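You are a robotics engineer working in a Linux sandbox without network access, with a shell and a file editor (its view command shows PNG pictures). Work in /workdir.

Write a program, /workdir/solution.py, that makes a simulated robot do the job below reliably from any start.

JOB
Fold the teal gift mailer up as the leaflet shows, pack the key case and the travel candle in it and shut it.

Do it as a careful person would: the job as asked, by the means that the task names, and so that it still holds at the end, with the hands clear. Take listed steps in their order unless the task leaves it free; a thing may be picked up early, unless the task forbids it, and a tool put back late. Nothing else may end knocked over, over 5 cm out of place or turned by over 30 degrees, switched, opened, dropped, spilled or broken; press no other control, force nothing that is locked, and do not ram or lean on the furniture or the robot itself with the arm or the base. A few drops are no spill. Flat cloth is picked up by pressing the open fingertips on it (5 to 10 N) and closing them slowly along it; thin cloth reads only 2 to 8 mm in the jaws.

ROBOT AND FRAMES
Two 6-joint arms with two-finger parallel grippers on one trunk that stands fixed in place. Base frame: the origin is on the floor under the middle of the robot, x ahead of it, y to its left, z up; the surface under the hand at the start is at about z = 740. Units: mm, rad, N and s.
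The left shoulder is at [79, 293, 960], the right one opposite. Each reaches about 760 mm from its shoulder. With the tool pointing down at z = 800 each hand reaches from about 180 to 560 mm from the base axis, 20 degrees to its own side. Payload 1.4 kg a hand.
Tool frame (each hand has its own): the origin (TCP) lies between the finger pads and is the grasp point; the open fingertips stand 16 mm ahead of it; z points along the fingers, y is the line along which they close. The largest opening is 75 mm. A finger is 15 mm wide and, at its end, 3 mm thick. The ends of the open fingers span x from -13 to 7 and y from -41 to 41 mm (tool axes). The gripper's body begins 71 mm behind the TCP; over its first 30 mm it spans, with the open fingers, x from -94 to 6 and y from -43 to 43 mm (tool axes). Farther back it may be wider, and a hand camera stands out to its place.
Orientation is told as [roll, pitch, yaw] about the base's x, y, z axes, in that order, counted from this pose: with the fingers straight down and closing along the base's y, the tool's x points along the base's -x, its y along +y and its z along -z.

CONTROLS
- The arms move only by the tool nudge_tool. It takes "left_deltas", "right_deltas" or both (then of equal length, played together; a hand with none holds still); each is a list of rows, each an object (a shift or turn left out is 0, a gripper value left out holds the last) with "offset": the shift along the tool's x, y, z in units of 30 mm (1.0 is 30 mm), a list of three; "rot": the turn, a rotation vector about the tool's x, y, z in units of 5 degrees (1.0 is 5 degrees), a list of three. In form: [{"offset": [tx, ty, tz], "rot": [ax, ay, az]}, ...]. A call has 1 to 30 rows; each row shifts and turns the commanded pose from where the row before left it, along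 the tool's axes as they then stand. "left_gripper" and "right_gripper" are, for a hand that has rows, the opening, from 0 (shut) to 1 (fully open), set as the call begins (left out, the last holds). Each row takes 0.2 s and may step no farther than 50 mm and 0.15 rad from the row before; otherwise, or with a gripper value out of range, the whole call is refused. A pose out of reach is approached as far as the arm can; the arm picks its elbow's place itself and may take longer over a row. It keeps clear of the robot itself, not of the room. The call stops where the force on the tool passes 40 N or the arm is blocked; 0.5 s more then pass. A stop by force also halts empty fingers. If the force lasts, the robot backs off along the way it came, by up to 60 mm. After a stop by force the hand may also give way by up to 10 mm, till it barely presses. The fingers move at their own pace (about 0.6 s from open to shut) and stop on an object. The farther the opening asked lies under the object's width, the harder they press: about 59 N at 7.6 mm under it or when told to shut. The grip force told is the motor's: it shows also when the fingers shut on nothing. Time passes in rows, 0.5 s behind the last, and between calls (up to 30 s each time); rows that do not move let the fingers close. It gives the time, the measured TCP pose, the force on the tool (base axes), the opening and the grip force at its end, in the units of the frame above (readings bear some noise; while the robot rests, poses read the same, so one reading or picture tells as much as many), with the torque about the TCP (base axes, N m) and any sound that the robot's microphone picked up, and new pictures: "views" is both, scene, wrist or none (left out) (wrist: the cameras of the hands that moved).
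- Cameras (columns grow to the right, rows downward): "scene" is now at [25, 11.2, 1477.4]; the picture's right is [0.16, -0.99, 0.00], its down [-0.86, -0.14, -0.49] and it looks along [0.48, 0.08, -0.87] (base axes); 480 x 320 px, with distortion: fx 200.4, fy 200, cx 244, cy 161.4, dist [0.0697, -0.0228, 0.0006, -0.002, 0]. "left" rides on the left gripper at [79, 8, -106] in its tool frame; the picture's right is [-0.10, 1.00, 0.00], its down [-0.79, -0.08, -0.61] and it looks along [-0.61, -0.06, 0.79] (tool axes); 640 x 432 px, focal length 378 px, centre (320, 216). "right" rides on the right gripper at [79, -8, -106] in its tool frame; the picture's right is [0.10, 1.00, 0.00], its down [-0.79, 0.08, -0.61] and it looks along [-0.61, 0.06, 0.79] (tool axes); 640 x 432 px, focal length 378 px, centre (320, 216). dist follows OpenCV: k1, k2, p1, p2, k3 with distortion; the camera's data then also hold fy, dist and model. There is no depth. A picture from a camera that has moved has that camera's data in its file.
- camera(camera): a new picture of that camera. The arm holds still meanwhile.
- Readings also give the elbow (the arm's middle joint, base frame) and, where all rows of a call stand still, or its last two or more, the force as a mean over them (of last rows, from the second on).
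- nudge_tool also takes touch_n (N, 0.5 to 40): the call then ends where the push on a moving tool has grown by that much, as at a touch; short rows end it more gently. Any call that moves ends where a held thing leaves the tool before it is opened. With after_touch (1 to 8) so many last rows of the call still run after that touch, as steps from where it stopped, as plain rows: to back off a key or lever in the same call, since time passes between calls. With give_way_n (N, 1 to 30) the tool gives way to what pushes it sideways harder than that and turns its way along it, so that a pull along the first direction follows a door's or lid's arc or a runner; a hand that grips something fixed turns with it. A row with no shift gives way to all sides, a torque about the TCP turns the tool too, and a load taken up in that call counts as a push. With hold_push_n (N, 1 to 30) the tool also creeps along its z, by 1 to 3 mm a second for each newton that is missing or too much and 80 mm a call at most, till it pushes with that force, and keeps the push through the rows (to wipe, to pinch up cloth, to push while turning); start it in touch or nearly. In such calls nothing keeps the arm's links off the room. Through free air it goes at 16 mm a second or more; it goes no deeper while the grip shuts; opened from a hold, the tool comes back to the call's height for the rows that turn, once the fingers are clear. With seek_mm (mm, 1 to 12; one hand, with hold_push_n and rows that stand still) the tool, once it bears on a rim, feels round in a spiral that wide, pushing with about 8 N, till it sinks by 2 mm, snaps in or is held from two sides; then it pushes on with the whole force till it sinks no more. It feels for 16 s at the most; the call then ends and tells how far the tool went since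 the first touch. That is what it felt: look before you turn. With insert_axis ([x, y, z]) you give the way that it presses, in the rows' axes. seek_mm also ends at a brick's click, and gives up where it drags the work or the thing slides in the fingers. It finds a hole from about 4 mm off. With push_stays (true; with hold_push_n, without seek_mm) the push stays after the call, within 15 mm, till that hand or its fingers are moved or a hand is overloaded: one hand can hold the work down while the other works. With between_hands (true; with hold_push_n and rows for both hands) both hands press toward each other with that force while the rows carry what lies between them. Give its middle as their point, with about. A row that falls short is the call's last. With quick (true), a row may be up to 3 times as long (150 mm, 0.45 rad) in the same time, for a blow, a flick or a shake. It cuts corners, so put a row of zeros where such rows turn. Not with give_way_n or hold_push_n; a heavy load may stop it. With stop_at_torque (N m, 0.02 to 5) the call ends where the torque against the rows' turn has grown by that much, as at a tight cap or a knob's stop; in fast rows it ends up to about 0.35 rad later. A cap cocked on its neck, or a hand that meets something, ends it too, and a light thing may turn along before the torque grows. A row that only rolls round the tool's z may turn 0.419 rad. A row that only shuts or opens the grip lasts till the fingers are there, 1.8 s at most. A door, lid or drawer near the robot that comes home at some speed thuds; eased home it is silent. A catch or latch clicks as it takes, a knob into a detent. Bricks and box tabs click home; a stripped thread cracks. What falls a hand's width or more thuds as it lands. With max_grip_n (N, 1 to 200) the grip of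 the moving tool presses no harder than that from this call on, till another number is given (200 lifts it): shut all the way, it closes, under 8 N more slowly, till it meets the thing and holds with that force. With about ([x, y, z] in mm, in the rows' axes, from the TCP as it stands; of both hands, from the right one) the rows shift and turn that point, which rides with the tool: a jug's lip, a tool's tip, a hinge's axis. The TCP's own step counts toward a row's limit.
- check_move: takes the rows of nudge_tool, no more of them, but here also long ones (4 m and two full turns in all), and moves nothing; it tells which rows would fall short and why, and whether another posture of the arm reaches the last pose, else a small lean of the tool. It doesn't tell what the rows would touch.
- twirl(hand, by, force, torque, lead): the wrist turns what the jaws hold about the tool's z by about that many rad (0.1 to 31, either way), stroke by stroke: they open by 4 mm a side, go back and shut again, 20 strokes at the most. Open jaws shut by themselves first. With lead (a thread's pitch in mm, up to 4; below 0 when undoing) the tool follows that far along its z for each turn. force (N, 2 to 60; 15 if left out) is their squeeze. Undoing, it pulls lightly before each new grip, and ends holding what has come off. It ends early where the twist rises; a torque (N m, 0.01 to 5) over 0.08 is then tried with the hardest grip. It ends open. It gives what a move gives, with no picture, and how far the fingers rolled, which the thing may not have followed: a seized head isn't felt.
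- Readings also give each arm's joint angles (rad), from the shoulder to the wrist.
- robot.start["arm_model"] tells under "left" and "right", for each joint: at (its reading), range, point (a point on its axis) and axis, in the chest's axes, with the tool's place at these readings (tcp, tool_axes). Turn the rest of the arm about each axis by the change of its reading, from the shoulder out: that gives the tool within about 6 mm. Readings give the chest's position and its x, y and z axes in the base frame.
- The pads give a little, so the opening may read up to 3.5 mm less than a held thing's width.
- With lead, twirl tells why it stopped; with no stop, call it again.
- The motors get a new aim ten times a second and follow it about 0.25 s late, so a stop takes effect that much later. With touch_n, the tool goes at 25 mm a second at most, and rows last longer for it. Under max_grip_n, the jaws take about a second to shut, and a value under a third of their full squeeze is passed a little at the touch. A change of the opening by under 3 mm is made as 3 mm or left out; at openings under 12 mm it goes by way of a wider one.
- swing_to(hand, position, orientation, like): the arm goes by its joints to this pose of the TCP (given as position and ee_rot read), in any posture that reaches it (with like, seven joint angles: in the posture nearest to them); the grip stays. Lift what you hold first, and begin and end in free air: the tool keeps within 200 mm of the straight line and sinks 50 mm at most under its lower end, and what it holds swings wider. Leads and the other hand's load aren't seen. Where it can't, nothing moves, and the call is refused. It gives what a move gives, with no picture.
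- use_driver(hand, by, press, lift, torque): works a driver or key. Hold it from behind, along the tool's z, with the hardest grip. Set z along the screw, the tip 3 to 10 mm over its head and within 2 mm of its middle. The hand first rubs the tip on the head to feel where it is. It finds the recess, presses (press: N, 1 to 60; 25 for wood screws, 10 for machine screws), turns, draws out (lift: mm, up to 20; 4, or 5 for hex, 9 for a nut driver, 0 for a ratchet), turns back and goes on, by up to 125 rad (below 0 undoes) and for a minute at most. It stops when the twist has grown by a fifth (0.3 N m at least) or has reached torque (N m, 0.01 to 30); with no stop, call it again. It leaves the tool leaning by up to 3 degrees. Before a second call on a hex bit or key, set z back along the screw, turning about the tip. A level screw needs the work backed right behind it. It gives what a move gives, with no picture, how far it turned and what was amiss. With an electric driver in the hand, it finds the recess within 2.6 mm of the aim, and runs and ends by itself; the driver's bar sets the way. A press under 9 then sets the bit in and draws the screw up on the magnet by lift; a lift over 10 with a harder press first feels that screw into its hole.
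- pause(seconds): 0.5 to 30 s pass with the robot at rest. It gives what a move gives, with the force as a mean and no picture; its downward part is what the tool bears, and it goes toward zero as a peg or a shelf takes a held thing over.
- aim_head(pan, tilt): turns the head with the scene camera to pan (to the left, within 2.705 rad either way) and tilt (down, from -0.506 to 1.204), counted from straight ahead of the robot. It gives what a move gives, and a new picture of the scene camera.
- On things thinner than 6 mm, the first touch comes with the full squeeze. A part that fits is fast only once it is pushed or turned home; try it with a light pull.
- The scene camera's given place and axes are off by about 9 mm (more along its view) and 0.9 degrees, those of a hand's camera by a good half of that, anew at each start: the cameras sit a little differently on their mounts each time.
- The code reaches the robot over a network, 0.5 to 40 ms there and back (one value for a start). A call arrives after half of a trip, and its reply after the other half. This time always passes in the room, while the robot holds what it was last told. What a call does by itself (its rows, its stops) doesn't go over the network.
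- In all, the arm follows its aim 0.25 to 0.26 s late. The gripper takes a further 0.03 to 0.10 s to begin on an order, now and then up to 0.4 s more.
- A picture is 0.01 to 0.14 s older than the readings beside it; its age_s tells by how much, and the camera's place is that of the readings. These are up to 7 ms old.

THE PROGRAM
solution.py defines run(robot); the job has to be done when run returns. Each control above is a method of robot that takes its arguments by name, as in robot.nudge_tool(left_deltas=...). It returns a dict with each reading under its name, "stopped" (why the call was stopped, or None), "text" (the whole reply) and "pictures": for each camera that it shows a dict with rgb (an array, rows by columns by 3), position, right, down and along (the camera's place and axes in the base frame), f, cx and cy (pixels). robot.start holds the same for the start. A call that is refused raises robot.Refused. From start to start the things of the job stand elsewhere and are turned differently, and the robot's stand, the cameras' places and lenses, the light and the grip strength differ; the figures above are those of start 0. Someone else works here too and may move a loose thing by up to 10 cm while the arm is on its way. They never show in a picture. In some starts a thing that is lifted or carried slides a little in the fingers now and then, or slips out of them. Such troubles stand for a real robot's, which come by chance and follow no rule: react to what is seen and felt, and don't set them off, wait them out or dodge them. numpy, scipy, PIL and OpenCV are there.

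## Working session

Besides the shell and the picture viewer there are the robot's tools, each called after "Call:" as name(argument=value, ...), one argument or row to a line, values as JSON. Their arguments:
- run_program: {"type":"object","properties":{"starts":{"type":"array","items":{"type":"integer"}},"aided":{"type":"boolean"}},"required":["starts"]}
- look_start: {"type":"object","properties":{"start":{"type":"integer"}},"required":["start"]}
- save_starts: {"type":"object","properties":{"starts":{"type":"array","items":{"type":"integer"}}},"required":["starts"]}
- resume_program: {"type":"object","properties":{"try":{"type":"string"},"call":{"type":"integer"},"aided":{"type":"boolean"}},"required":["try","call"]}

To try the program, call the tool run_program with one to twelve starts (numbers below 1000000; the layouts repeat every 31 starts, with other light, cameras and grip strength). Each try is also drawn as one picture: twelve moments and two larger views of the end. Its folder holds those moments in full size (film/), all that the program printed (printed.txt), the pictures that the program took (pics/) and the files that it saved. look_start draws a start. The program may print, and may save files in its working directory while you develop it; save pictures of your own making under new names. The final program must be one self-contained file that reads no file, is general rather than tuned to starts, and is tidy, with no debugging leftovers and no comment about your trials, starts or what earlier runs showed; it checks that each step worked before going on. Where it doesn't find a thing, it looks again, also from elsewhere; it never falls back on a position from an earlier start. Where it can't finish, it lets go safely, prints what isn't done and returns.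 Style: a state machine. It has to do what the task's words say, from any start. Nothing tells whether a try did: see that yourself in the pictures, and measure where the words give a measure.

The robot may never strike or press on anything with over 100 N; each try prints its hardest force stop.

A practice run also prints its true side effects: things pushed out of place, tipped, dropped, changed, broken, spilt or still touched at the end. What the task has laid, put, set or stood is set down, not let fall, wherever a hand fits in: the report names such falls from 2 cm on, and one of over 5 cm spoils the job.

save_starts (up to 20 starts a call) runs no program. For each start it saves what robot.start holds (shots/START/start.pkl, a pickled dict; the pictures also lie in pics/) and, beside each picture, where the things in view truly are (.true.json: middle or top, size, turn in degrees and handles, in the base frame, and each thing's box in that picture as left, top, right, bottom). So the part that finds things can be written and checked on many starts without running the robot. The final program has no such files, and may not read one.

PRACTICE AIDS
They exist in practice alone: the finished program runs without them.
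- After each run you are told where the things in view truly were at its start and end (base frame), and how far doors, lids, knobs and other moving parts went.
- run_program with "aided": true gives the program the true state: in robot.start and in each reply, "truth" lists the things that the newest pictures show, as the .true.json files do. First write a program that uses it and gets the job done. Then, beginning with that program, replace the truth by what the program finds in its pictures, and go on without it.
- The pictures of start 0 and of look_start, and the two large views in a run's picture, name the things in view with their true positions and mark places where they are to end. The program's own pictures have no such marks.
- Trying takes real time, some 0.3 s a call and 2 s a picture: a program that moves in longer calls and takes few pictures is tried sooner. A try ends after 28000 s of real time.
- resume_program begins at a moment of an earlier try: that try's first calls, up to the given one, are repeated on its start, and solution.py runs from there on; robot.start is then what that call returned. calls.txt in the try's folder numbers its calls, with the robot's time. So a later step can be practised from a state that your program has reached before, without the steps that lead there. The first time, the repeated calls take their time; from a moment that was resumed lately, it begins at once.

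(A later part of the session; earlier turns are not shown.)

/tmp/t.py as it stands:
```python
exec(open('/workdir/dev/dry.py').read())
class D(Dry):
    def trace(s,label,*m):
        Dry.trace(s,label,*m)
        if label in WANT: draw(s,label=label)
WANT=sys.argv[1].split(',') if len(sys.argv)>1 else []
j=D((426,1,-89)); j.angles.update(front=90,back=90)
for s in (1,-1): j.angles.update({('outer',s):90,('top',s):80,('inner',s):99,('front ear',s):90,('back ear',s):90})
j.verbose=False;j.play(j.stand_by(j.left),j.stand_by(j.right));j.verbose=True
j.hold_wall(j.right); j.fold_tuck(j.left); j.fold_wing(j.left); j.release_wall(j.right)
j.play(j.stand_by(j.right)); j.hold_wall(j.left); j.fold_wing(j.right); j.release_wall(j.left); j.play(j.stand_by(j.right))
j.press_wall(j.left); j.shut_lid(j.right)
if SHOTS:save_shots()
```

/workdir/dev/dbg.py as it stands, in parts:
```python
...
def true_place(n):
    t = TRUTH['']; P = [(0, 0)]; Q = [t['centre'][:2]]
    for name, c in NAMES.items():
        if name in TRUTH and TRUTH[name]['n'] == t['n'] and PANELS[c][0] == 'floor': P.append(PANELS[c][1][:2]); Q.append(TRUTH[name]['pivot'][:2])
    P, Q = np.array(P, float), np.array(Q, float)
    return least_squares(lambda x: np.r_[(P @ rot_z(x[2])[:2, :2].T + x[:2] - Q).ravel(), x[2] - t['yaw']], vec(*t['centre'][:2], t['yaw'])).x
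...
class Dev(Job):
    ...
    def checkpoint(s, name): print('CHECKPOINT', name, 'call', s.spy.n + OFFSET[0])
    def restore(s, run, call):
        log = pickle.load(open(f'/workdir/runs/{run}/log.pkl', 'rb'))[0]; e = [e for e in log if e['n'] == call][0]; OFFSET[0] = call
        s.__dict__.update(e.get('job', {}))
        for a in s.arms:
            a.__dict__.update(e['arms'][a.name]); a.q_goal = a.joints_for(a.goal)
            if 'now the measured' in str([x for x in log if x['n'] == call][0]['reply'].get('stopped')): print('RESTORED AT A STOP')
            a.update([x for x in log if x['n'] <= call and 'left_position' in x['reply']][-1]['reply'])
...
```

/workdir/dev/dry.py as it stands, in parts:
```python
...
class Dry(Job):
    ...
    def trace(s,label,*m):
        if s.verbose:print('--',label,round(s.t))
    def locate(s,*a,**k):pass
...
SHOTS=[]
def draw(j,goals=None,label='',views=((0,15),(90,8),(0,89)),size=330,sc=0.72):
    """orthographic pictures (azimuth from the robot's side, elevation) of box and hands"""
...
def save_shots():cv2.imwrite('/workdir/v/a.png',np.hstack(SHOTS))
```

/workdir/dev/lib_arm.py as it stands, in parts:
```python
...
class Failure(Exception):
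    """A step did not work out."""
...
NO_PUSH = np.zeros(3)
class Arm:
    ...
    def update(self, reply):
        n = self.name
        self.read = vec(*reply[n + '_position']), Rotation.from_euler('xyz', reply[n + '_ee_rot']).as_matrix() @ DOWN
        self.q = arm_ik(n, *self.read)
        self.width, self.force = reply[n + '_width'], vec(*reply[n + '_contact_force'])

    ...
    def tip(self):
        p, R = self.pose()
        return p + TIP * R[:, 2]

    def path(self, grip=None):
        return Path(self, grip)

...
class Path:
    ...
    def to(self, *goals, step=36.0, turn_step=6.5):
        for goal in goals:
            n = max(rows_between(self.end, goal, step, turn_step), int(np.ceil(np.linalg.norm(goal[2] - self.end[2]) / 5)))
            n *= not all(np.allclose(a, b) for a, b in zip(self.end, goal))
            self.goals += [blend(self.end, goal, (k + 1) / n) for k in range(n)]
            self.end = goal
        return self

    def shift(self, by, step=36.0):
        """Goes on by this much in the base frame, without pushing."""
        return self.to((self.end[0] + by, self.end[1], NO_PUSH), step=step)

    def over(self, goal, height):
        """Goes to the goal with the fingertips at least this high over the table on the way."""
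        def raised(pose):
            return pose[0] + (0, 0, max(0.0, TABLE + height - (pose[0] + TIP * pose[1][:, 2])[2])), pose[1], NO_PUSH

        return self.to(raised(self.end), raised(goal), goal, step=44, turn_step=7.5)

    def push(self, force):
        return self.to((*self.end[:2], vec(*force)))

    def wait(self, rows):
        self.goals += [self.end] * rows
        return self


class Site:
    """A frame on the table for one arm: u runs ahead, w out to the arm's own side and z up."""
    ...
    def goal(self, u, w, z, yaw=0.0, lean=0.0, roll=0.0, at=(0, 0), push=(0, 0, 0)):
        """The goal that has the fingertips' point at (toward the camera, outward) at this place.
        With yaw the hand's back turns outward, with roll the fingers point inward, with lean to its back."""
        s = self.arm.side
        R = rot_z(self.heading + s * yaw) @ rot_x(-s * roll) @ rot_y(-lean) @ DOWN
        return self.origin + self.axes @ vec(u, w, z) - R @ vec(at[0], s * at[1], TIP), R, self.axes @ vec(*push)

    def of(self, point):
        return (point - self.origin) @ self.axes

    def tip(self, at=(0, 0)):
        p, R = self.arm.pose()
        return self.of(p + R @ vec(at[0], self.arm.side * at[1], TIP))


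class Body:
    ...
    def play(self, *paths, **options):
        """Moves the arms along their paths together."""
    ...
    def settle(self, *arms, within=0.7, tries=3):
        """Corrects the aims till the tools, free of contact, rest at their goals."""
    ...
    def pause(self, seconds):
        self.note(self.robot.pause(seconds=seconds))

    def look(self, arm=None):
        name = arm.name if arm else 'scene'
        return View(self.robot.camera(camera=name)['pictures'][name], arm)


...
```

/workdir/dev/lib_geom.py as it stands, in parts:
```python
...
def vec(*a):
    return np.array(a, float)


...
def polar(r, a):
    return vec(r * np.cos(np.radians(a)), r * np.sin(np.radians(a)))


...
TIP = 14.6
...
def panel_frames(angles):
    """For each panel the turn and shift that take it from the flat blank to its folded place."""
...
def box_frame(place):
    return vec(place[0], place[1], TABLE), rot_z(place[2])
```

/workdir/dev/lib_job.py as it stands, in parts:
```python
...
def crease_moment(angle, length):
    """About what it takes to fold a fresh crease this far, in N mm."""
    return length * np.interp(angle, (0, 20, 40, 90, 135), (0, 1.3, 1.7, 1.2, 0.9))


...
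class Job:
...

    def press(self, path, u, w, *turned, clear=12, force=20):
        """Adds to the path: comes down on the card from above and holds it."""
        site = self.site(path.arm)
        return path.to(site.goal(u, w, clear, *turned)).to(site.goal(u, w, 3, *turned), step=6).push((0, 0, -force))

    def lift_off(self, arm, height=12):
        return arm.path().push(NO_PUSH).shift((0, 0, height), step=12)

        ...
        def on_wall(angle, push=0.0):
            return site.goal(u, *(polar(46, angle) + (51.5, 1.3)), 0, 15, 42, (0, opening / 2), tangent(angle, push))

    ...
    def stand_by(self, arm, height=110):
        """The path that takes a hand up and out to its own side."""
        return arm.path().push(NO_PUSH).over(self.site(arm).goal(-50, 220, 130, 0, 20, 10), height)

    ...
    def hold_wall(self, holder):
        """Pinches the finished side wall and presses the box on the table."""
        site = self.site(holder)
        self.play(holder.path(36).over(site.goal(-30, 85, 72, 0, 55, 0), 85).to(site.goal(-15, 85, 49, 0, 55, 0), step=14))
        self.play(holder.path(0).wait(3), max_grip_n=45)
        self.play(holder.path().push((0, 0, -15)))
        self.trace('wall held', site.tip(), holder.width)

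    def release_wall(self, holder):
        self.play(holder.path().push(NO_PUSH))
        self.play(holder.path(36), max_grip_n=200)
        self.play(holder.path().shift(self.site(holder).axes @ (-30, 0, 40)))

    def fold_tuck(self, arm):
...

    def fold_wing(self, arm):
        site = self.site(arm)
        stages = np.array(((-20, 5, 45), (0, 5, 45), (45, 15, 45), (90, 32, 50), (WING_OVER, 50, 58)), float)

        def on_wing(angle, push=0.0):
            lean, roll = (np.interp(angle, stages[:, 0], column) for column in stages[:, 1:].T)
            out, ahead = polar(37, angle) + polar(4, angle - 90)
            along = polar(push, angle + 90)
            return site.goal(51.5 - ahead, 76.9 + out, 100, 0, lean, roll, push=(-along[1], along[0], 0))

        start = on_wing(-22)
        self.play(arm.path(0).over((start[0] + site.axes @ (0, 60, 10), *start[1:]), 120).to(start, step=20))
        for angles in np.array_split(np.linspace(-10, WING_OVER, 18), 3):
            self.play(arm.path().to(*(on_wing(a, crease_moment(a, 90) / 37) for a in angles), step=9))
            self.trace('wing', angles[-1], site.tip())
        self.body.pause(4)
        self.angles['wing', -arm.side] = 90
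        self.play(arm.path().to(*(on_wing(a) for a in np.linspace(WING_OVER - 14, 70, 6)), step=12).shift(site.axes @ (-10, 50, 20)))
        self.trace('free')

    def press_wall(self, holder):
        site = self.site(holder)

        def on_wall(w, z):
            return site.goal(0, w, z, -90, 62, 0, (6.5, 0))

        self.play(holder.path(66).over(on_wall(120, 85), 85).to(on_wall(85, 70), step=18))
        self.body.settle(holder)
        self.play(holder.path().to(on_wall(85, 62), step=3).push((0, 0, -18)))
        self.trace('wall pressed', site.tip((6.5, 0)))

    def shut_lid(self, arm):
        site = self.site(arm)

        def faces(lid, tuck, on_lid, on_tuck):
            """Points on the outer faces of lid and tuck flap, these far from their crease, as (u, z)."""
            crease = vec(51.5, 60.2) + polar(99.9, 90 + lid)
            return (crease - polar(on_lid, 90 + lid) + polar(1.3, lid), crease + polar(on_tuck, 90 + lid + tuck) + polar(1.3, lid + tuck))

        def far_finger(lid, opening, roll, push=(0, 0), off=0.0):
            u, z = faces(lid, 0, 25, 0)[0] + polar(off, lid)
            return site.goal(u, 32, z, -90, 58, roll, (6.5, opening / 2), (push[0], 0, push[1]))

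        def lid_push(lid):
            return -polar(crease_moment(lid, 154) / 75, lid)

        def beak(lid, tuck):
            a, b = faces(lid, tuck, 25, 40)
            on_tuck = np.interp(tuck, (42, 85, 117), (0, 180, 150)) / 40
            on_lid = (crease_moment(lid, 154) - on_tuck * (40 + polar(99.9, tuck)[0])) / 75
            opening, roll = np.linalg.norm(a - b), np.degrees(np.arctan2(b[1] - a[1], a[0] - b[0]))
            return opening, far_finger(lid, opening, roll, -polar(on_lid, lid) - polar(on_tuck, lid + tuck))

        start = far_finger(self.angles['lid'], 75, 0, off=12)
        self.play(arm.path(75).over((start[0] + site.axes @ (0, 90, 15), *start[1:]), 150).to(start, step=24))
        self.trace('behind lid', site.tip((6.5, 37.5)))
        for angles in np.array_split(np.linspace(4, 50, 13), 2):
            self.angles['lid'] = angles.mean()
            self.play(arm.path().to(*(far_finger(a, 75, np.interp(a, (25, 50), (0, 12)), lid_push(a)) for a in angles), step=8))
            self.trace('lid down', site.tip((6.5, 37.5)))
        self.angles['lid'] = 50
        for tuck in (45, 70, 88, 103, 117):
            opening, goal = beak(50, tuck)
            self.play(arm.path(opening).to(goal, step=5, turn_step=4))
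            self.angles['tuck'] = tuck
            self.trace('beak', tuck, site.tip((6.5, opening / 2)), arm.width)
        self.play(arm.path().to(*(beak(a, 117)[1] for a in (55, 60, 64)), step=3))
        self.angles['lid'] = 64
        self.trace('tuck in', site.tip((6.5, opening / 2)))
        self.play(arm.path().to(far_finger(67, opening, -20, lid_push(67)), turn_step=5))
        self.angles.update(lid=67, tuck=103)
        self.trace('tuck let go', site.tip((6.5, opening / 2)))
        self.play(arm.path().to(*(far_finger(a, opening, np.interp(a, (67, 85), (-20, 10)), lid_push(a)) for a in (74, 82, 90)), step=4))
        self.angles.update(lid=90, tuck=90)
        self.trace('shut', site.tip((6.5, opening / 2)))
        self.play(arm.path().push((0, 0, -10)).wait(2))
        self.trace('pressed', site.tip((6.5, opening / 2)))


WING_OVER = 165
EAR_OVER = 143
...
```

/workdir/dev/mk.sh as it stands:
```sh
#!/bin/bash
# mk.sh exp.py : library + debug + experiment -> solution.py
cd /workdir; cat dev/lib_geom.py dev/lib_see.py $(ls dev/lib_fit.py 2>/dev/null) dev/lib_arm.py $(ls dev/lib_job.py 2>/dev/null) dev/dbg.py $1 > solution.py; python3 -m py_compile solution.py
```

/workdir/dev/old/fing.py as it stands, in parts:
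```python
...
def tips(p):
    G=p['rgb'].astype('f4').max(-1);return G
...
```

```bash
cd /workdir
python3 - <<'E'
s=open('/workdir/dev/lib_job.py').read()
a=s.index("    def fold_wing(self, arm):"); b=s.index("    def press_wall(self, holder):")
s=s[:a]+'''    def fold_wing(self, arm):
        """Sweeps a wing flat against the lid, first with the flat of the fingers on its edge, then with their tips."""
        site, wing, rest = self.site(arm), ('wing', -arm.side), self.angles['lid']
        # wing, how far the lid gives, fingertips' place on the wing (out, up, off), yaw, lean, roll
        stages = np.array(((-25, 0, 28, 148, 10, -85, 58, 0), (0, 0, 28, 148, 10, -75, 58, 0), (25, 9, 28, 148, 10, -50, 58, 0),
                           (55, 8, 30, 150, 9, -22, 58, 0), (90, 2, 36, 156, 4, -15, 58, 8), (130, -5, 36, 156, 4, -12, 60, 25),
                           (WING_OVER, -9, 36, 156, 4, -10, 62, 32)), float)

        def on_wing(angle, push=0.0):
            lid, out, up, off, *turned = (np.interp(angle, stages[:, 0], column) for column in stages[:, 1:].T)
            point, inward = self.on_panel(site, wing, 76.9 + out, up, off, {wing: angle, 'lid': rest + lid})
            return site.goal(*point, *turned, push=push * inward)

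        start = on_wing(-25)
        self.play(arm.path(0).over((start[0] + site.axes @ (0, 50, 10), *start[1:]), 120).to(start, step=25))
        for angles in np.array_split(np.linspace(-12, WING_OVER, 20), 5):
            self.play(arm.path().to(*(on_wing(a, crease_moment(a, 90) / 42) for a in angles), step=9))
            self.angles[wing] = angles[-1]
            self.trace('wing', angles[-1], site.tip(), site.of(arm.goal[0] + TIP * arm.goal[1][:, 2]))
        self.body.pause(4)
        self.angles[wing] = 90
        self.play(arm.path().to(*(on_wing(a) for a in np.linspace(WING_OVER - 14, 75, 7)), step=12).shift(site.axes @ (-30, 40, 20)))
        self.trace('free')

'''+s[b:]
s=s.replace('''    def press(self, path,''','''    def on_panel(self, site, name, x, y, off=0.0, angles=()):
        """A point off a panel's outer face and the way into that face, both in the site's frame.
        x (counted to the panel's own side) and y tell where it lies in the flat blank."""
        (origin, axes), (R, t) = box_frame(self.place), panel_frames({**self.angles, **dict(angles)})[name]
        point = R @ vec(x * (name[1] if isinstance(name, tuple) else 1), y, -off) + t
        return site.of(origin + axes @ point), axes @ R[:, 2] @ site.axes

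    def press(self, path,''',1)
s=s.replace("WING_OVER = 165","WING_OVER = 172")
open('/workdir/dev/lib_job.py','w').write(s)
s=open('/tmp/t.py').read()
s=s.replace("j.fold_tuck(j.left); j.fold_wing(j.left);","j.fold_wing(j.left);").replace("j.fold_wing(j.right); j.release_wall","j.fold_wing(j.right); j.fold_tuck(j.right); j.release_wall")
open('/tmp/t.py','w').write(s)
E
python3 /tmp/t.py | sed -n '1,52p'
```

```text
   n=8 R fr:fing 2@7
   n=3 R fr:fing 2@0 oR:tip -4@0 tR:tip -4@0 iR:tip -4@0 feR:tip -1@0
   n=3 R CAMX 209 fr:fing 2@0 oR:tip -4@0 tR:tip -4@0 iR:tip -4@0 feR:tip -1@0
-- wall held 5
   n=16 L wL:fing 4@15
   n=6 L wL:fing -5@1
-- wing 11
   n=8 L wL:tip -4@0
-- wing 13
   n=4 L wL:tip -3@0
-- wing 14
   n=4 L wL:fing -5@2 | HANDS 59@3 wr 228
-- wing 16
   n=4 L li:tip -1@3 wL:tip -4@3 | HANDS 52@3 wr 225
-- wing 17
   n=9 L li:tip 6@0 wL:fing -9@0 | HANDS 54@0 wr 225
-- free 23
   n=3 R fr:fing 2@0 oR:tip -4@0 tR:tip -4@0 iR:tip -4@0 feR:tip -1@0
   n=1 R fr:fing 2@0
   n=2 R
   n=6 R
   n=6 L fr:fing 2@5
   n=3 L fr:fing 2@0 oL:tip -4@0 tL:tip -4@0 iL:tip -4@0 feL:tip -1@0
   n=3 L CAMX 207 fr:fing 2@0 oL:tip -4@0 tL:tip -4@0 iL:tip -4@0 feL:tip -1@0
-- wall held 31
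   n=16 R wR:fing 4@15
   n=6 R wR:fing -5@1
-- wing 37
   n=8 R wR:tip -4@0
-- wing 39
   n=4 R wR:tip -3@0
-- wing 40
   n=4 R wR:fing -5@2 | HANDS 59@3 wr 228
-- wing 42
   n=4 R li:tip -1@3 wR:fing -4@3 | HANDS 52@3 wr 225
-- wing 43
   n=9 R li:tip 7@0 wR:fing -9@0 | HANDS 54@0 wr 225
-- free 49
   n=15 R
   n=3 R tu:tip -1@0
-- tuck held 54
   n=12 R JOINT4 0.15@11 li:tip 8@11 tu:tip -4@0
-- tuck over 57
   n=6 R tu:tip -4@4
   n=1 R
   n=3 R
-- free 64
   n=3 L fr:fing 2@0 oL:tip -4@0 tL:tip -4@0 iL:tip -4@0 feL:tip -1@0
   n=1 L fr:fing 2@0
   n=2 L
   n=16 R
   n=16 L tL:tip 6@15 iL:tip 6@15 wL:tip 1@15
```

```bash
cd /workdir; cat > dev/x.py <<'E'
def experiment(j):
    j.restore('057_start29', 164)
    j.locate()
    j.fold_wing(j.left); j.release_wall(j.right)
    j.play(j.stand_by(j.right), j.stand_by(j.left)); j.locate(); j.trace('one wing')
    j.hold_wall(j.left); j.locate(); j.fold_wing(j.right); j.fold_tuck(j.right); j.release_wall(j.left)
    j.play(j.stand_by(j.right), j.stand_by(j.left)); j.locate(); j.trace('flaps')
E
dev/mk.sh dev/x.py
```

```text
(no output)
```

Call:
resume_program(
  try="runs/057_start29",
  call=164,
  aided=true,
)

```text
start 29: the program ran to its end; ended at 461 s after 38 calls; force stops 0; side effects: none; picture: runs/058_start29/film.png
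truly, at the start (base frame, mm): teal gift mailer middle [440.0, 5.0, 741.0], turned 9.0 degrees; key case middle [272.0, 291.0, 748.0], turned 137.0 degrees; teal gift mailer inside top [440.0, 9.0, 743.0], turned 9.0 degrees; travel candle middle [431.0, -344.0, 749.0], turned -137.0 degrees; teal gift mailer left lid wing middle [318.0, 149.0, 741.0], turned to 0.0 degrees (shut 90.0, open 0.0); teal gift mailer lid middle [416.0, 164.0, 741.0], turned to -0.0 degrees (shut 90.0, open 0.0); teal gift mailer left front ear middle [346.0, -90.0, 741.0], turned to -0.0 degrees (shut 90.0, open 0.0); teal gift mailer tuck flap middle [404.0, 238.0, 741.0], turned to -0.0 degrees (shut 90.0, open 0.0); teal gift mailer left back ear middle [322.0, 67.0, 741.0], turned to 0.0 degrees (shut 90.0, open 0.0); teal gift mailer back wall middle [428.0, 85.0, 741.0], turned to -0.0 degrees (shut 90.0, open 0.0); teal gift mailer front wall middle [452.0, -75.0, 741.0], turned to 0.0 degrees (shut 90.0, open 0.0); teal gift mailer left outer wall middle [324.0, -13.0, 741.0], turned to -0.0 degrees (shut 90.0, open 0.0); teal gift mailer left wall top middle [291.0, -18.0, 741.0], turned to -0.0 degrees (shut 90.0, open 0.0); teal gift mailer right lid wing middle [513.0, 179.0, 741.0], turned to 0.0 degrees (shut 90.0, open 0.0); teal gift mailer left inner wall middle [259.0, -23.0, 741.0], turned to -0.0 degrees (shut 90.0, open 0.0); teal gift mailer right back ear middle [534.0, 100.0, 741.0], turned to 0.0 degrees (shut 90.0, open 0.0)
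truly, at the end (base frame, mm): teal gift mailer middle [429.0, -5.0, 741.0], turned -90.0 degrees; key case middle [272.0, 291.0, 748.0], turned 137.0 degrees; teal gift mailer inside top [433.0, -5.0, 743.0], turned -90.0 degrees; travel candle middle [431.0, -344.0, 749.0], turned -137.0 degrees; teal gift mailer left wall top middle [428.0, 80.0, 801.0], turned to 80.3 degrees (shut 90.0, open 0.0); teal gift mailer right wall top middle [429.0, -91.0, 801.0], turned to 80.2 degrees (shut 90.0, open 0.0); teal gift mailer left lid wing middle [459.0, 69.0, 850.0], turned to 98.2 degrees (shut 90.0, open 0.0); teal gift mailer right lid wing middle [460.0, -79.0, 850.0], turned to 98.2 degrees (shut 90.0, open 0.0); teal gift mailer left front ear middle [399.0, 79.0, 770.0], turned to 89.4 degrees (shut 90.0, open 0.0); teal gift mailer left outer wall middle [428.0, 83.0, 771.0], turned to 89.6 degrees (shut 90.0, open 0.0); teal gift mailer right outer wall middle [429.0, -94.0, 771.0], turned to 89.6 degrees (shut 90.0, open 0.0); teal gift mailer left inner wall middle [428.0, 76.0, 773.0], turned to 98.9 degrees (shut 90.0, open 0.0); teal gift mailer right inner wall middle [429.0, -87.0, 773.0], turned to 99.0 degrees (shut 90.0, open 0.0); teal gift mailer tuck flap middle [463.0, -5.0, 920.0], turned to 39.7 degrees (shut 90.0, open 0.0); teal gift mailer front wall middle [377.0, -6.0, 771.0], turned to 89.5 degrees (shut 90.0, open 0.0); teal gift mailer lid middle [480.0, -5.0, 850.0], turned to 1.2 degrees (shut 90.0, open 0.0)
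truly, parts that move: teal gift mailer left lid wing turns from 90 (shut) to 0 (open) degrees: 0 at the start, -0.5 to 169.6 on the way, 98.2 at the end; teal gift mailer lid turns from 90 (shut) to 0 (open) degrees: -0 at the start, -5.8 to 6.4 on the way, 1.2 at the end; teal gift mailer left front ear turns from 90 (shut) to 0 (open) degrees: -0 at the start, -0 to 90 on the way, 89.4 at the end; teal gift mailer tuck flap turns from 90 (shut) to 0 (open) degrees: -0 at the start, -1.2 to 82.4 on the way, 39.7 at the end; teal gift mailer left back ear turns from 90 (shut) to 0 (open) degrees: 0 at the start, 0 to 90 on the way, 89.4 at the end; teal gift mailer back wall turns from 90 (shut) to 0 (open) degrees: -0 at the start, -0 to 91.3 on the way, 89.4 at the end; teal gift mailer front wall turns from 90 (shut) to 0 (open) degrees: 0 at the start, 0 to 89.5 on the way, 89.5 at the end; teal gift mailer left outer wall turns from 90 (shut) to 0 (open) degrees: -0 at the start, -0 to 90.4 on the way, 89.6 at the end
 97.9] fr=89 li=6 oL=90 tL=80 iL=99 feL=89 beL=90 wL=21 oR=90 tR=80 iR=100 | [426.1  -2.5 -88.7] 
168 397s wing 55.78947368421052 [20.1 89.9 96.6] [ 27.6 102.3  97. ] fr=89 li=5 oL=90 tL=80 iL=99 feL=89 beL=90 wL=75 oR=90 tR=80 iR=100 | [426.1  -2.5 -88.7] 
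169 398s wing 94.52631578947368 [ 14.6  77.7 107.6] [ 14.8  79.3 105.2] fr=89 oL=90 tL=80 iL=99 feL=89 beL=90 wL=92 oR=90 tR=81 iR=100 | [426.4  -2.8 -89. ] 1
170 400s wing 133.26315789473685 [ 24.4  56.8 107.9] [ 26.6  56.1 108.5] fr=89 li=-4 oL=90 tL=80 iL=99 feL=89 beL=90 wL=128 oR=90 tR=81 iR=100 | [426.6  -2.8 -89. ] 1
171 401s wing 172.0 [ 46.6  43.  104.7] [ 49.1  42.  106.9] fr=89 ba=88 li=-5 oL=90 tL=80 iL=99 beL=89 wL=169 oR=90 tR=81 iR=100 | [426.8  -2.8 -88.8] 
173 408s free fr=89 ba=89 oL=90 tL=80 iL=99 feL=89 beL=89 wL=98 oR=90 tR=80 iR=100 | [427.4  -2.8 -89. ] 
178 413s one wing fr=89 oL=90 tL=80 iL=99 feL=89 beL=89 wL=98 oR=90 tR=80 iR=99 | [427.4  -2.3 -89. ] 
181 419s wall held [-21.2  83.1  43.6] 8.7 fr=89 ba=89 oL=90 tL=80 iL=100 feL=90 beL=90 wL=98 tR=80 iR=99 | [427.4  -6.  -89. ] 
184 424s wing 17.05263157894737 [ 48.7 109.6  96.4] [ 52.3 107.   97.9] fr=89 ba=91 oL=90 tL=80 iL=100 feL=90 beL=90 wL=98 oR=90 tR=80 iR=99 wR=16 | [427.2  -5.8 -89.3] 
185 426s wing 55.78947368421052 [21.9 93.9 92.8] [ 29.3 102.3  97.8] fr=89 li=4 oL=90 tL=80 iL=100 feL=90 beL=90 wL=98 oR=90 tR=80 iR=99 wR=70 | [427.1  -5.6 -89.5] 1
186 428s wing 94.52631578947368 [ 15.4  78.3 104.1] [ 16.8  79.3 106.4] fr=89 oL=90 tL=81 iL=100 feL=90 beL=90 wL=98 oR=90 tR=80 iR=99 wR=88 | [427.4  -5.7 -89.7] 1
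187 429s wing 133.26315789473685 [ 28.7  62.6 103.5] [ 28.7  56.1 109.3] fr=89 li=-3 oL=90 tL=81 iL=99 feL=90 beL=90 wL=98 oR=90 tR=80 iR=99 wR=119 | [427.4  -5.7 -89.7] 1
188 430s wing 172.0 [49.9 48.5 98.9] [ 51.1  42.  106.9] fr=89 li=-6 oL=90 tL=81 iL=99 feL=90 beL=89 wL=98 oR=90 tR=80 iR=99 wR=169 | [427.9  -5.6 -89.3] 1
190 437s free fr=90 ba=89 oL=90 tL=81 iL=100 feL=90 beL=90 wL=98 oR=90 tR=80 iR=99 wR=98 | [428.2  -5.4 -89.3] 
192 443s tuck held [ 54.   46.1 188.8] 2.1 fr=90 ba=89 oL=90 tL=81 iL=100 feL=90 beL=90 wL=98 tR=80 wR=98 | [428.3  -5.3 -89.2] 
193 446s tuck over [ 42.8  49.4 162.1] fr=90 ba=88 li=-5 tu=82 oL=90 tL=80 iL=100 feL=90 beL=90 wL=98 tR=80 wR=98 | [428.3  -5.3 -89.2] 
197 454s free fr=90 ba=89 tu=40 oL=90 tL=80 iL=100 feL=90 beL=90 wL=98 tR=80 wR=98 | [428.2  -5.3 -89.4] 
202 461s flaps fr=90 tu=40 oL=90 tL=80 iL=99 feL=89 beL=89 wL=98 oR=90 tR=80 iR=99 wR=98 | [428.6  -5.4 -89.7]
```

```bash
cd /workdir
python3 - <<'E'
s=open('/workdir/dev/lib_job.py').read()
s=s.replace("        self.body.pause(4)\n        self.angles[wing] = 90","        self.angles[wing] = 90")
s=s.replace("return site.goal(0, w, z, -90, 62, 0, (6.5, 0))","return site.goal(0, w, z, -90, 72, 0, (6.5, 0))").replace("on_wall(85, 70)","on_wall(86, 70)").replace("on_wall(85, 62)","on_wall(86, 62)")
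open('/workdir/dev/lib_job.py','w').write(s)
E
python3 /tmp/t.py | sed -n '52,57p'
cat > dev/x.py <<'E'
def experiment(j):
    j.restore('058_start29', 202)
    j.locate()
    j.press_wall(j.left); j.checkpoint('pressed'); j.body.look(); j.shut_lid(j.right)
    j.play(j.lift_off(j.right, 30)); j.trace('off'); j.play(j.lift_off(j.left, 30))
    j.play(j.stand_by(j.right), j.stand_by(j.left)); j.body.pause(3); j.locate(); j.trace('end')
E
dev/mk.sh dev/x.py
```

```text
   n=16 L low 16 tL:tip 6@15 iL:tip 6@15 wL:tip 4@15
   n=7 L low 8 oL:tip 1@2 tL:tip 0@2 iL:tip 3@2 feL:tip 3@2 beL:tip 3@2 wL:tip 3@0
-- wall pressed 68
   n=18 R tu:rail 1@17
-- behind lid 72
   n=9 R li:fing -7@8 tu:fing -7@8 wR:fing 1@8
```

Call:
resume_program(
  try="runs/058_start29",
  call=202,
  aided=true,
)

```text
start 29: the program ran to its end; ended at 503 s after 25 calls; force stops 0; side effects: none; picture: runs/059_start29/film.png
truly, at the start (base frame, mm): teal gift mailer middle [440.0, 5.0, 741.0], turned 9.0 degrees; key case middle [272.0, 291.0, 748.0], turned 137.0 degrees; teal gift mailer inside top [440.0, 9.0, 743.0], turned 9.0 degrees; travel candle middle [431.0, -344.0, 749.0], turned -137.0 degrees; teal gift mailer left lid wing middle [318.0, 149.0, 741.0], turned to 0.0 degrees (shut 90.0, open 0.0); teal gift mailer lid middle [416.0, 164.0, 741.0], turned to -0.0 degrees (shut 90.0, open 0.0); teal gift mailer left front ear middle [346.0, -90.0, 741.0], turned to -0.0 degrees (shut 90.0, open 0.0); teal gift mailer tuck flap middle [404.0, 238.0, 741.0], turned to -0.0 degrees (shut 90.0, open 0.0); teal gift mailer left back ear middle [322.0, 67.0, 741.0], turned to 0.0 degrees (shut 90.0, open 0.0); teal gift mailer back wall middle [428.0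, 85.0, 741.0], turned to -0.0 degrees (shut 90.0, open 0.0); teal gift mailer front wall middle [452.0, -75.0, 741.0], turned to 0.0 degrees (shut 90.0, open 0.0); teal gift mailer left outer wall middle [324.0, -13.0, 741.0], turned to -0.0 degrees (shut 90.0, open 0.0); teal gift mailer left wall top middle [291.0, -18.0, 741.0], turned to -0.0 degrees (shut 90.0, open 0.0); teal gift mailer right lid wing middle [513.0, 179.0, 741.0], turned to 0.0 degrees (shut 90.0, open 0.0); teal gift mailer left inner wall middle [259.0, -23.0, 741.0], turned to -0.0 degrees (shut 90.0, open 0.0); teal gift mailer right back ear middle [534.0, 100.0, 741.0], turned to 0.0 degrees (shut 90.0, open 0.0)
truly, at the end (base frame, mm): teal gift mailer middle [299.0, -70.0, 793.0], turned -32.0 degrees; key case middle [272.0, 291.0, 748.0], turned 137.0 degrees; teal gift mailer inside top [300.0, -69.0, 789.0], turned -32.0 degrees; travel candle middle [431.0, -344.0, 749.0], turned -137.0 degrees; teal gift mailer right outer wall middle [390.0, -92.0, 793.0], turned to 89.6 degrees (shut 90.0, open 0.0); teal gift mailer right inner wall middle [384.0, -87.0, 793.0], turned to 98.8 degrees (shut 90.0, open 0.0); teal gift mailer right back ear middle [386.0, -91.0, 764.0], turned to 89.4 degrees (shut 90.0, open 0.0); teal gift mailer tuck flap middle [393.0, 81.0, 760.0], turned to 42.5 degrees (shut 90.0, open 0.0); teal gift mailer right wall top middle [403.0, -65.0, 794.0], turned to 80.4 degrees (shut 90.0, open 0.0); teal gift mailer front wall middle [314.0, -46.0, 845.0], turned to 89.5 degrees (shut 90.0, open 0.0); teal gift mailer left lid wing middle [294.0, 62.0, 763.0], turned to 98.0 degrees (shut 90.0, open 0.0); teal gift mailer left wall top middle [258.0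, 25.0, 794.0], turned to 80.7 degrees (shut 90.0, open 0.0); teal gift mailer lid middle [357.0, 22.0, 742.0], turned to 0.5 degrees (shut 90.0, open 0.0); teal gift mailer back wall middle [315.0, -45.0, 741.0], turned to 89.3 degrees (shut 90.0, open 0.0); teal gift mailer right lid wing middle [419.0, -17.0, 763.0], turned to 98.2 degrees (shut 90.0, open 0.0); teal gift mailer left front ear middle [241.0, -2.0, 823.0], turned to 89.4 degrees (shut 90.0, open 0.0)
truly, parts that move: teal gift mailer left lid wing turns from 90 (shut) to 0 (open) degrees: 0 at the start, -0.5 to 169.6 on the way, 98 at the end; teal gift mailer lid turns from 90 (shut) to 0 (open) degrees: -0 at the start, -5.8 to 9.3 on the way, 0.5 at the end; teal gift mailer left front ear turns from 90 (shut) to 0 (open) degrees: -0 at the start, -0 to 90 on the way, 89.4 at the end; teal gift mailer tuck flap turns from 90 (shut) to 0 (open) degrees: -0 at the start, -1.2 to 82.4 on the way, 42.5 at the end; teal gift mailer left back ear turns from 90 (shut) to 0 (open) degrees: 0 at the start, 0 to 90 on the way, 89.4 at the end; teal gift mailer back wall turns from 90 (shut) to 0 (open) degrees: -0 at the start, -0 to 91.3 on the way, 89.3 at the end; teal gift mailer front wall turns from 90 (shut) to 0 (open) degrees: 0 at the start, 0 to 89.5 on the way, 89.5 at the end; teal gift mailer left outer wall turns from 90 (shut) to 0 (open) degrees: -0 at the start, -0 to 90.4 on the way, 89.6 at the end
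208 470s wall pressed [-1.1 88.7 56.6] fr=90 ba=89 tu=40 oL=90 tL=80 iL=99 feL=90 beL=90 wL=98 tR=80 wR=98 | [428.6  -5.3 -89.6] 
CHECKPOINT pressed call 208
210 474s behind lid [ 66.2  32.1 133.5] fr=90 ba=89 tu=40 oL=90 tL=80 iL=99 feL=90 beL=90 wL=98 tR=80 wR=98 | [428.6  -5.3 -89.6] 
211 476s lid down [ 12.   35.4 120.6] ba=91 li=8 tu=40 oL=90 tL=81 iL=99 feL=90 beL=90 wL=98 tR=80 iR=99 wR=98 | [ 404.9  -15.4 -103.9] 
212 478s lid down [ -5.3  38.8 103.9] ba=91 li=5 tu=40 oL=90 tL=81 iL=99 feL=90 beL=90 wL=98 tR=80 iR=99 wR=98 | [ 385.1  -19.1 -114.9] 
213 479s beak 45 [-16.6  41.7  93.2] 60.9 tu=43 oL=90 tL=81 iL=98 feL=90 beL=90 wL=98 oR=90 tR=80 iR=99 wR=98 | [362.7  -6.  -94.9] 1
214 480s beak 70 [-2.2 41.  99.4] 54.0 fr=90 ba=91 li=-2 tu=43 tL=81 iL=98 beL=90 wL=98 oR=90 tR=80 iR=99 wR=98 | [ 303.8 -101.9  -23.7] 20
215 482s beak 88 [ 5.5 45.3 99.7] 50.1 fr=90 ba=91 li=-2 tu=43 tL=81 iL=98 beL=90 wL=98 oR=90 tR=80 iR=99 wR=98 | [ 304.1 -100.6  -23.7] 23
216 483s beak 103 [-2.6 44.8 94.8] 44.1 fr=90 ba=91 li=-2 tu=43 tL=81 iL=98 beL=90 wL=98 oR=90 tR=80 iR=99 wR=98 | [ 304.7 -100.1  -23.2] 25
217 484s beak 117 [-6.1 43.5 88.7] 38.1 fr=90 ba=91 tu=43 tL=81 iL=98 beL=90 wL=98 oR=90 tR=80 iR=99 wR=106 | [301.1 -97.  -22. ] 28
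218 486s tuck in [-11.2  30.7  96.7] fr=90 ba=89 li=9 tu=43 tL=81 iL=98 beL=89 wL=98 oR=90 tR=80 iR=99 wR=115 | [305.2 -89.2 -17.3] 30
220 489s tuck let go [-30.7  40.8  71.5] fr=90 ba=89 tu=43 tL=81 iL=98 beL=89 wL=98 oR=90 tR=80 iR=99 wR=101 | [297.7 -94.  -17.1] 27
221 492s shut [-25.3  40.2  49.9] fr=90 ba=89 tu=43 tL=81 iL=98 beL=89 wL=98 oR=90 tR=80 iR=99 wR=98 | [297.2 -95.  -17.1] 23
222 493s pressed [-27.1  45.7  41.2] fr=90 ba=89 tu=43 tL=81 iL=98 beL=89 wL=98 oR=90 tR=80 iR=99 wR=98 | [290.3 -96.  -21.9] 36
223 494s off fr=90 ba=89 tu=43 tL=81 iL=98 feL=89 wL=98 oR=90 tR=80 iR=99 wR=98 | [297.2 -78.4 -23. ] 65
227 503s end fr=90 ba=89 tu=42 tL=81 iL=98 feL=89 wL=98 oR=90 tR=80 iR=99 wR=98 | [298.8 -70.3 -32. ] 89
```

```bash
cd /workdir; python3 - <<'E'
s=open('/workdir/dev/lib_job.py').read()
s=s.replace("return site.goal(0, w, z, -90, 72, 0, (6.5, 0))","return site.goal(0, w, z, -90, 65, 0, (6.5, 0))").replace("on_wall(86, 70)","on_wall(83.5, 68)").replace("on_wall(86, 62), step=3).push((0, 0, -18)))","on_wall(83.5, 62), step=3).push((0, 0, -5)))\n        self.trace('touch', site.tip((6.5, 0)))\n        self.play(holder.path().push((0, 0, -18)))")
s=s.replace("        self.body.settle(holder)\n","        self.body.settle(holder)\n        self.trace('settled', site.tip((6.5, 0)))\n")
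s=s.replace("        self.trace('wall pressed', site.tip((6.5, 0)))\n","        self.trace('wall pressed', site.tip((6.5, 0)))\n        if site.tip((6.5, 0))[2] < 59:\n            raise Failure('slipped off the wall')\n")
open('/workdir/dev/lib_job.py','w').write(s)
E
dev/mk.sh dev/x.py
```

```text
(no output)
```

Call:
resume_program(
  try="runs/058_start29",
  call=202,
  aided=true,
)

```text
start 29: the program ran to its end; ended at 470 s after 7 calls; force stops 0; side effects: gift left side is still touched; picture: runs/060_start29/film.png
truly, at the start (base frame, mm): teal gift mailer middle [440.0, 5.0, 741.0], turned 9.0 degrees; key case middle [272.0, 291.0, 748.0], turned 137.0 degrees; teal gift mailer inside top [440.0, 9.0, 743.0], turned 9.0 degrees; travel candle middle [431.0, -344.0, 749.0], turned -137.0 degrees; teal gift mailer left lid wing middle [318.0, 149.0, 741.0], turned to 0.0 degrees (shut 90.0, open 0.0); teal gift mailer lid middle [416.0, 164.0, 741.0], turned to -0.0 degrees (shut 90.0, open 0.0); teal gift mailer left front ear middle [346.0, -90.0, 741.0], turned to -0.0 degrees (shut 90.0, open 0.0); teal gift mailer tuck flap middle [404.0, 238.0, 741.0], turned to -0.0 degrees (shut 90.0, open 0.0); teal gift mailer left back ear middle [322.0, 67.0, 741.0], turned to 0.0 degrees (shut 90.0, open 0.0); teal gift mailer back wall middle [428.0, 85.0, 741.0], turned to -0.0 degrees (shut 90.0, open 0.0); teal gift mailer front wall middle [452.0, -75.0, 741.0], turned to 0.0 degrees (shut 90.0, open 0.0); teal gift mailer left outer wall middle [324.0, -13.0, 741.0], turned to -0.0 degrees (shut 90.0, open 0.0); teal gift mailer left wall top middle [291.0, -18.0, 741.0], turned to -0.0 degrees (shut 90.0, open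 0.0); teal gift mailer right lid wing middle [513.0, 179.0, 741.0], turned to 0.0 degrees (shut 90.0, open 0.0); teal gift mailer left inner wall middle [259.0, -23.0, 741.0], turned to -0.0 degrees (shut 90.0, open 0.0); teal gift mailer right back ear middle [534.0, 100.0, 741.0], turned to 0.0 degrees (shut 90.0, open 0.0)
truly, at the end (base frame, mm): teal gift mailer middle [429.0, -7.0, 742.0], turned -90.0 degrees; key case middle [272.0, 291.0, 748.0], turned 137.0 degrees; teal gift mailer inside top [433.0, -7.0, 743.0], turned -90.0 degrees; travel candle middle [431.0, -344.0, 749.0], turned -137.0 degrees; teal gift mailer left wall top middle [429.0, 78.0, 801.0], turned to 80.4 degrees (shut 90.0, open 0.0); teal gift mailer left outer wall middle [429.0, 81.0, 771.0], turned to 89.6 degrees (shut 90.0, open 0.0); teal gift mailer left inner wall middle [429.0, 74.0, 773.0], turned to 98.8 degrees (shut 90.0, open 0.0); teal gift mailer left front ear middle [400.0, 78.0, 770.0], turned to 89.5 degrees (shut 90.0, open 0.0); teal gift mailer left lid wing middle [459.0, 67.0, 850.0], turned to 98.3 degrees (shut 90.0, open 0.0); teal gift mailer lid middle [481.0, -7.0, 850.0], turned to 1.2 degrees (shut 90.0, open 0.0); teal gift mailer back wall middle [481.0, -7.0, 771.0], turned to 89.4 degrees (shut 90.0, open 0.0); teal gift mailer front wall middle [377.0, -8.0, 771.0], turned to 89.5 degrees (shut 90.0, open 0.0); teal gift mailer tuck flap middle [463.0, -7.0, 920.0], turned to 39.7 degrees (shut 90.0, open 0.0); teal gift mailer right wall top middle [429.0, -93.0, 801.0], turned to 80.2 degrees (shut 90.0, open 0.0); teal gift mailer right lid wing middle [460.0, -81.0, 850.0], turned to 98.2 degrees (shut 90.0, open 0.0); teal gift mailer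 right outer wall middle [429.0, -96.0, 771.0], turned to 89.6 degrees (shut 90.0, open 0.0)
truly, parts that move: teal gift mailer left lid wing turns from 90 (shut) to 0 (open) degrees: 0 at the start, 0 to 98.4 on the way, 98.3 at the end; teal gift mailer lid turns from 90 (shut) to 0 (open) degrees: -0 at the start, -0 to 1.2 on the way, 1.2 at the end; teal gift mailer left front ear turns from 90 (shut) to 0 (open) degrees: -0 at the start, -0 to 89.8 on the way, 89.5 at the end; teal gift mailer tuck flap turns from 90 (shut) to 0 (open) degrees: -0 at the start, -0 to 39.7 on the way, 39.7 at the end; teal gift mailer left back ear turns from 90 (shut) to 0 (open) degrees: 0 at the start, 0 to 0 on the way, 0 at the end; teal gift mailer back wall turns from 90 (shut) to 0 (open) degrees: -0 at the start, -0 to 89.4 on the way, 89.4 at the end; teal gift mailer front wall turns from 90 (shut) to 0 (open) degrees: 0 at the start, 0 to 89.5 on the way, 89.5 at the end; teal gift mailer left outer wall turns from 90 (shut) to 0 (open) degrees: -0 at the start, -0 to 90.3 on the way, 89.6 at the end
207 467s settled [ 0.8 84.8 65.9] fr=90 ba=89 tu=40 oL=90 tL=80 iL=99 feL=89 wL=98 tR=80 iR=99 wR=98 | [428.7  -7.  -90.1] 
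208 468s touch [ 3.7 86.4 61. ] fr=90 ba=89 tu=40 oL=90 tL=80 iL=99 feL=90 wL=98 oR=90 tR=80 wR=98 | [428.8  -7.  -90. ] 
209 470s wall pressed [-3.4 90.5 54.4] fr=90 ba=89 tu=40 oL=90 tL=80 iL=99 feL=90 wL=98 oR=90 tR=80 wR=98 | [429.2  -7.4 -89.9] 
FAIL slipped off the wall
```

```bash
cd /workdir
python3 - <<'E'
s=open('/workdir/dev/lib_job.py').read()
a=s.index("    def press_wall(self, holder):"); b=s.index("WING_OVER = ")
s=s[:a]+'''    def shut_lid(self, arm):
        """One finger presses the tuck flap down, which folds the lid and keeps the box on the table. Both fingers
        then draw the flap in behind the front wall, and the other one presses the lid home."""
        site = self.site(arm)

        def faces(lid, tuck):
            """The fingertips' places on the outer faces of lid and tuck flap, as (u, z)."""
            crease = vec(51.5, 60.2) + polar(99.9, 90 + lid)
            return crease - polar(25, 90 + lid) + polar(1.3, lid), crease + polar(40, 90 + lid + tuck) + polar(1.3, lid + tuck)

        def finger(point, across, roll, push=0.0):
            return site.goal(point[0], 0, point[1], -90, 58, roll, (6.5, across), (0, 0, -push))

        def beak(lid, tuck):
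            a, b = faces(lid, tuck)
            opening = np.linalg.norm(a - b)
            return opening, finger(a, opening / 2, np.degrees(np.arctan2(b[1] - a[1], a[0] - b[0])), 3)

        lid, tuck = self.angles['lid'], self.angles['tuck']
        start = finger(faces(lid, tuck)[1] + (0, 25), -37.5, -10)
        self.play(arm.path(75).over(start, 225))
        self.body.settle(arm)
        self.trace('over tuck', site.tip((6.5, -37.5)))
        for stage in (((lid, tuck, -10, 0), (3, 48, -10, 1.5), (7, 60, -10, 3)), ((13, 70, -8, 4), (22, 70, -5, 3.5)), ((35, 64, 0, 3), (50, 58, 5, 2.2))):
            self.play(arm.path().to(*(finger(faces(a, b)[1], -37.5, roll, push) for a, b, roll, push in stage), step=5))
            self.angles.update(lid=stage[-1][0], tuck=stage[-1][1])
            self.trace('down', stage[-1][:2], site.tip((6.5, -37.5)), faces(*stage[-1][:2])[1])
        for tuck in (58, 74, 89, 103, 117):
            opening, goal = beak(50, tuck)
            self.play(arm.path(opening).to(goal, step=5, turn_step=4))
            self.angles['tuck'] = tuck
            self.trace('beak', tuck, site.tip((6.5, opening / 2)), arm.width)
        self.play(arm.path().to(*(beak(a, 117)[1] for a in (55, 60, 64)), step=3))
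        self.angles['lid'] = 64
        self.trace('tuck in', site.tip((6.5, opening / 2)))
        self.play(arm.path().to(finger(faces(67, 0)[0], opening / 2, -20, 3), turn_step=5))
        self.angles.update(lid=67, tuck=103)
        self.trace('tuck let go', site.tip((6.5, opening / 2)))
        self.play(arm.path().to(*(finger(faces(a, 0)[0], opening / 2, np.interp(a, (67, 85), (-20, 10)), 3) for a in (74, 82, 90)), step=4))
        self.angles.update(lid=90, tuck=90)
        self.trace('shut', site.tip((6.5, opening / 2)))
        self.play(arm.path().push((0, 0, -8)).wait(2))
        self.trace('pressed', site.tip((6.5, opening / 2)))

    def pick(self, arm, item, heading):
        site = Site(arm, item.at, heading)

        def grasp(z):
            return site.goal(item.grip_at, 0, z, 0, 30)

        self.play(arm.path(75).over(grasp(45), 90))
        self.body.settle(arm)
        self.play(arm.path().to(grasp(6), step=10))
        self.play(arm.path(0).wait(3), max_grip_n=30)
        self.trace('gripped', site.tip(), arm.width)
        self.play(arm.path().to(grasp(30), step=10))

    def put_in(self, arm, item):
        site = self.site(arm)

        def held(z, push=0.0):
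            return site.goal(-3, 28, z, 0, 30, push=(0, 0, -push))

        self.play(arm.path().over(held(80), 90))
        self.body.settle(arm)
        self.trace('over box', site.tip())
        self.play(arm.path().to(held(14), step=10).to(held(8.6, 2), step=3))
        self.trace('down', site.tip(), arm.width)
        self.play(arm.path(item.width + 6).push(NO_PUSH).wait(2), max_grip_n=200)
        self.play(arm.path().to(held(85), step=12))
        self.trace('packed')


class Item:
    def __init__(self, name, width, grip_at):
        self.name, self.width, self.grip_at = name, width, grip_at
        self.at = self.yaw = None


'''+s[b:]
open('/workdir/dev/lib_job.py','w').write(s)
E
cat > /tmp/t.py <<'E'
exec(open('/workdir/dev/dry.py').read())
class D(Dry):
    def trace(s,label,*m):
        Dry.trace(s,label,*m)
        if label in WANT: draw(s,label=label)
WANT=sys.argv[1].split(',') if len(sys.argv)>1 else []
j=D((426,1,-89)); j.angles.update(front=90,back=90)
for s in (1,-1): j.angles.update({('outer',s):90,('top',s):80,('inner',s):99,('front ear',s):90,('back ear',s):90})
j.verbose=False;j.play(j.stand_by(j.left),j.stand_by(j.right));j.verbose=True
c=Item('travel candle',49,3.5);c.at=vec(431,-344);k=Item('key case',45,-7);k.at=vec(272,291)
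j.pick(j.right,c,0);j.right.width=49;j.put_in(j.right,c);j.play(j.stand_by(j.right))
j.pick(j.left,k,-43);j.left.width=45;j.put_in(j.left,k);j.play(j.stand_by(j.left))
j.angles.update({('wing',1):93,('wing',-1):93,'tuck':40})
j.shut_lid(j.right)
if SHOTS:save_shots()
E
python3 /tmp/t.py
cat > dev/x.py <<'E'
def experiment(j):
    j.restore('056_start29', 160)
    j.locate()
    for arm, item, heading in ((j.right, Item('travel candle', 49, 3.5), 0), (j.left, Item('key case', 45, -7), -43)):
        item.at = vec(*TRUTH[item.name]['centre'][:2]) + j.bias[:2]
        j.pick(arm, item, heading); j.put_in(arm, item); j.play(j.stand_by(arm)); j.locate()
        print({k: TRUTH[item.name][k] for k in ('centre', 'yaw', 'tilt')}, true_place(0))
    j.checkpoint('packed')
    j.hold_wall(j.right); j.locate(); j.fold_wing(j.left); j.release_wall(j.right)
    j.play(j.stand_by(j.right), j.stand_by(j.left)); j.locate(); j.trace('one wing')
    j.hold_wall(j.left); j.locate(); j.fold_wing(j.right); j.fold_tuck(j.right); j.release_wall(j.left)
    j.play(j.stand_by(j.right), j.stand_by(j.left)); j.locate(); j.trace('flaps'); j.checkpoint('flaps')
E
sed -i "s/            self.trace('wing', angles\[-1\].*$//" dev/lib_job.py; dev/mk.sh dev/x.py
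```

```text
   n=6 R
   n=4 R
   n=3 R
-- gripped 5
   n=3 R
   n=11 R tu:rail 2@7
-- over box 9
   n=9 R fr:fing 6@8 li:rail 2@2 tu:rail 2@0 tR:fing 4@8 iR:fing 4@8 wR:rail 2@4
-- down 11
   n=3 R fr:fing 6@0 li:rail 3@0 oR:fing 7@0 tR:fing 2@0 iR:fing 2@0 feR:fing 6@0 wR:rail 2@0
   n=7 R li:rail 2@0 tu:rail 2@6 tR:rail 6@0 iR:rail 6@0 wR:rail 2@3
-- packed 14
   n=6 R tu:rail 2@0
   n=9 L CAMX 173
   n=4 L CAMX 173
   n=3 L CAMX 173
-- gripped 21
   n=3 L CAMX 173
   n=11 L CAMX 173 tu:rail 2@10
-- over box 25
   n=9 L fr:fing 6@8 li:rail 3@6 tu:rail 2@0 tL:fing 6@8 iL:fing 6@8 wL:rail 3@2
-- down 27
   n=3 L fr:fing 6@0 li:rail 3@0 tL:fing 4@0 iL:fing 4@0 feL:fing 7@0 wL:rail 2@0
   n=7 L li:rail 2@0 tu:rail 2@6 tL:rail 6@0 iL:rail 6@0 wL:rail 2@3
-- packed 30
   n=6 L tu:rail 2@0
   n=17 R
-- over tuck 35
   n=12 R tu:tip -3@5
-- down 38
   n=8 R tu:tip -3@1
-- down 40
   n=13 R li:rail -7@11 tu:rail -8@12 wR:body 6@12
-- down 44
   n=2 R li:tip 1@0 tu:tip -1@0
-- beak 44
   n=3 R li:tip 0@0 tu:tip -1@2
-- beak 46
   n=3 R li:tip -0@0 tu:tip -1@2
-- beak 47
   n=3 R li:tip -0@0 tu:tip -2@2
-- beak 48
   n=3 R li:tip -1@0 tu:tip -2@2
-- beak 49
   n=9 R fr:tip 4@8 li:fing -6@3 tu:fing -6@3
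-- tuck in 51
   n=7 R fr:tip 5@0 li:tip -1@6 tu:tip 3@0
-- tuck let go 53
   n=8 R li:fing -6@6 tu:rail -3@7
-- shut 55
   n=3 R li:tip -0@0
-- pressed 56
```

```bash
cd /workdir; sed -i 's/45, -7), -43)/45, -7), -63)/' dev/x.py; dev/mk.sh dev/x.py
```

```text
(no output)
```

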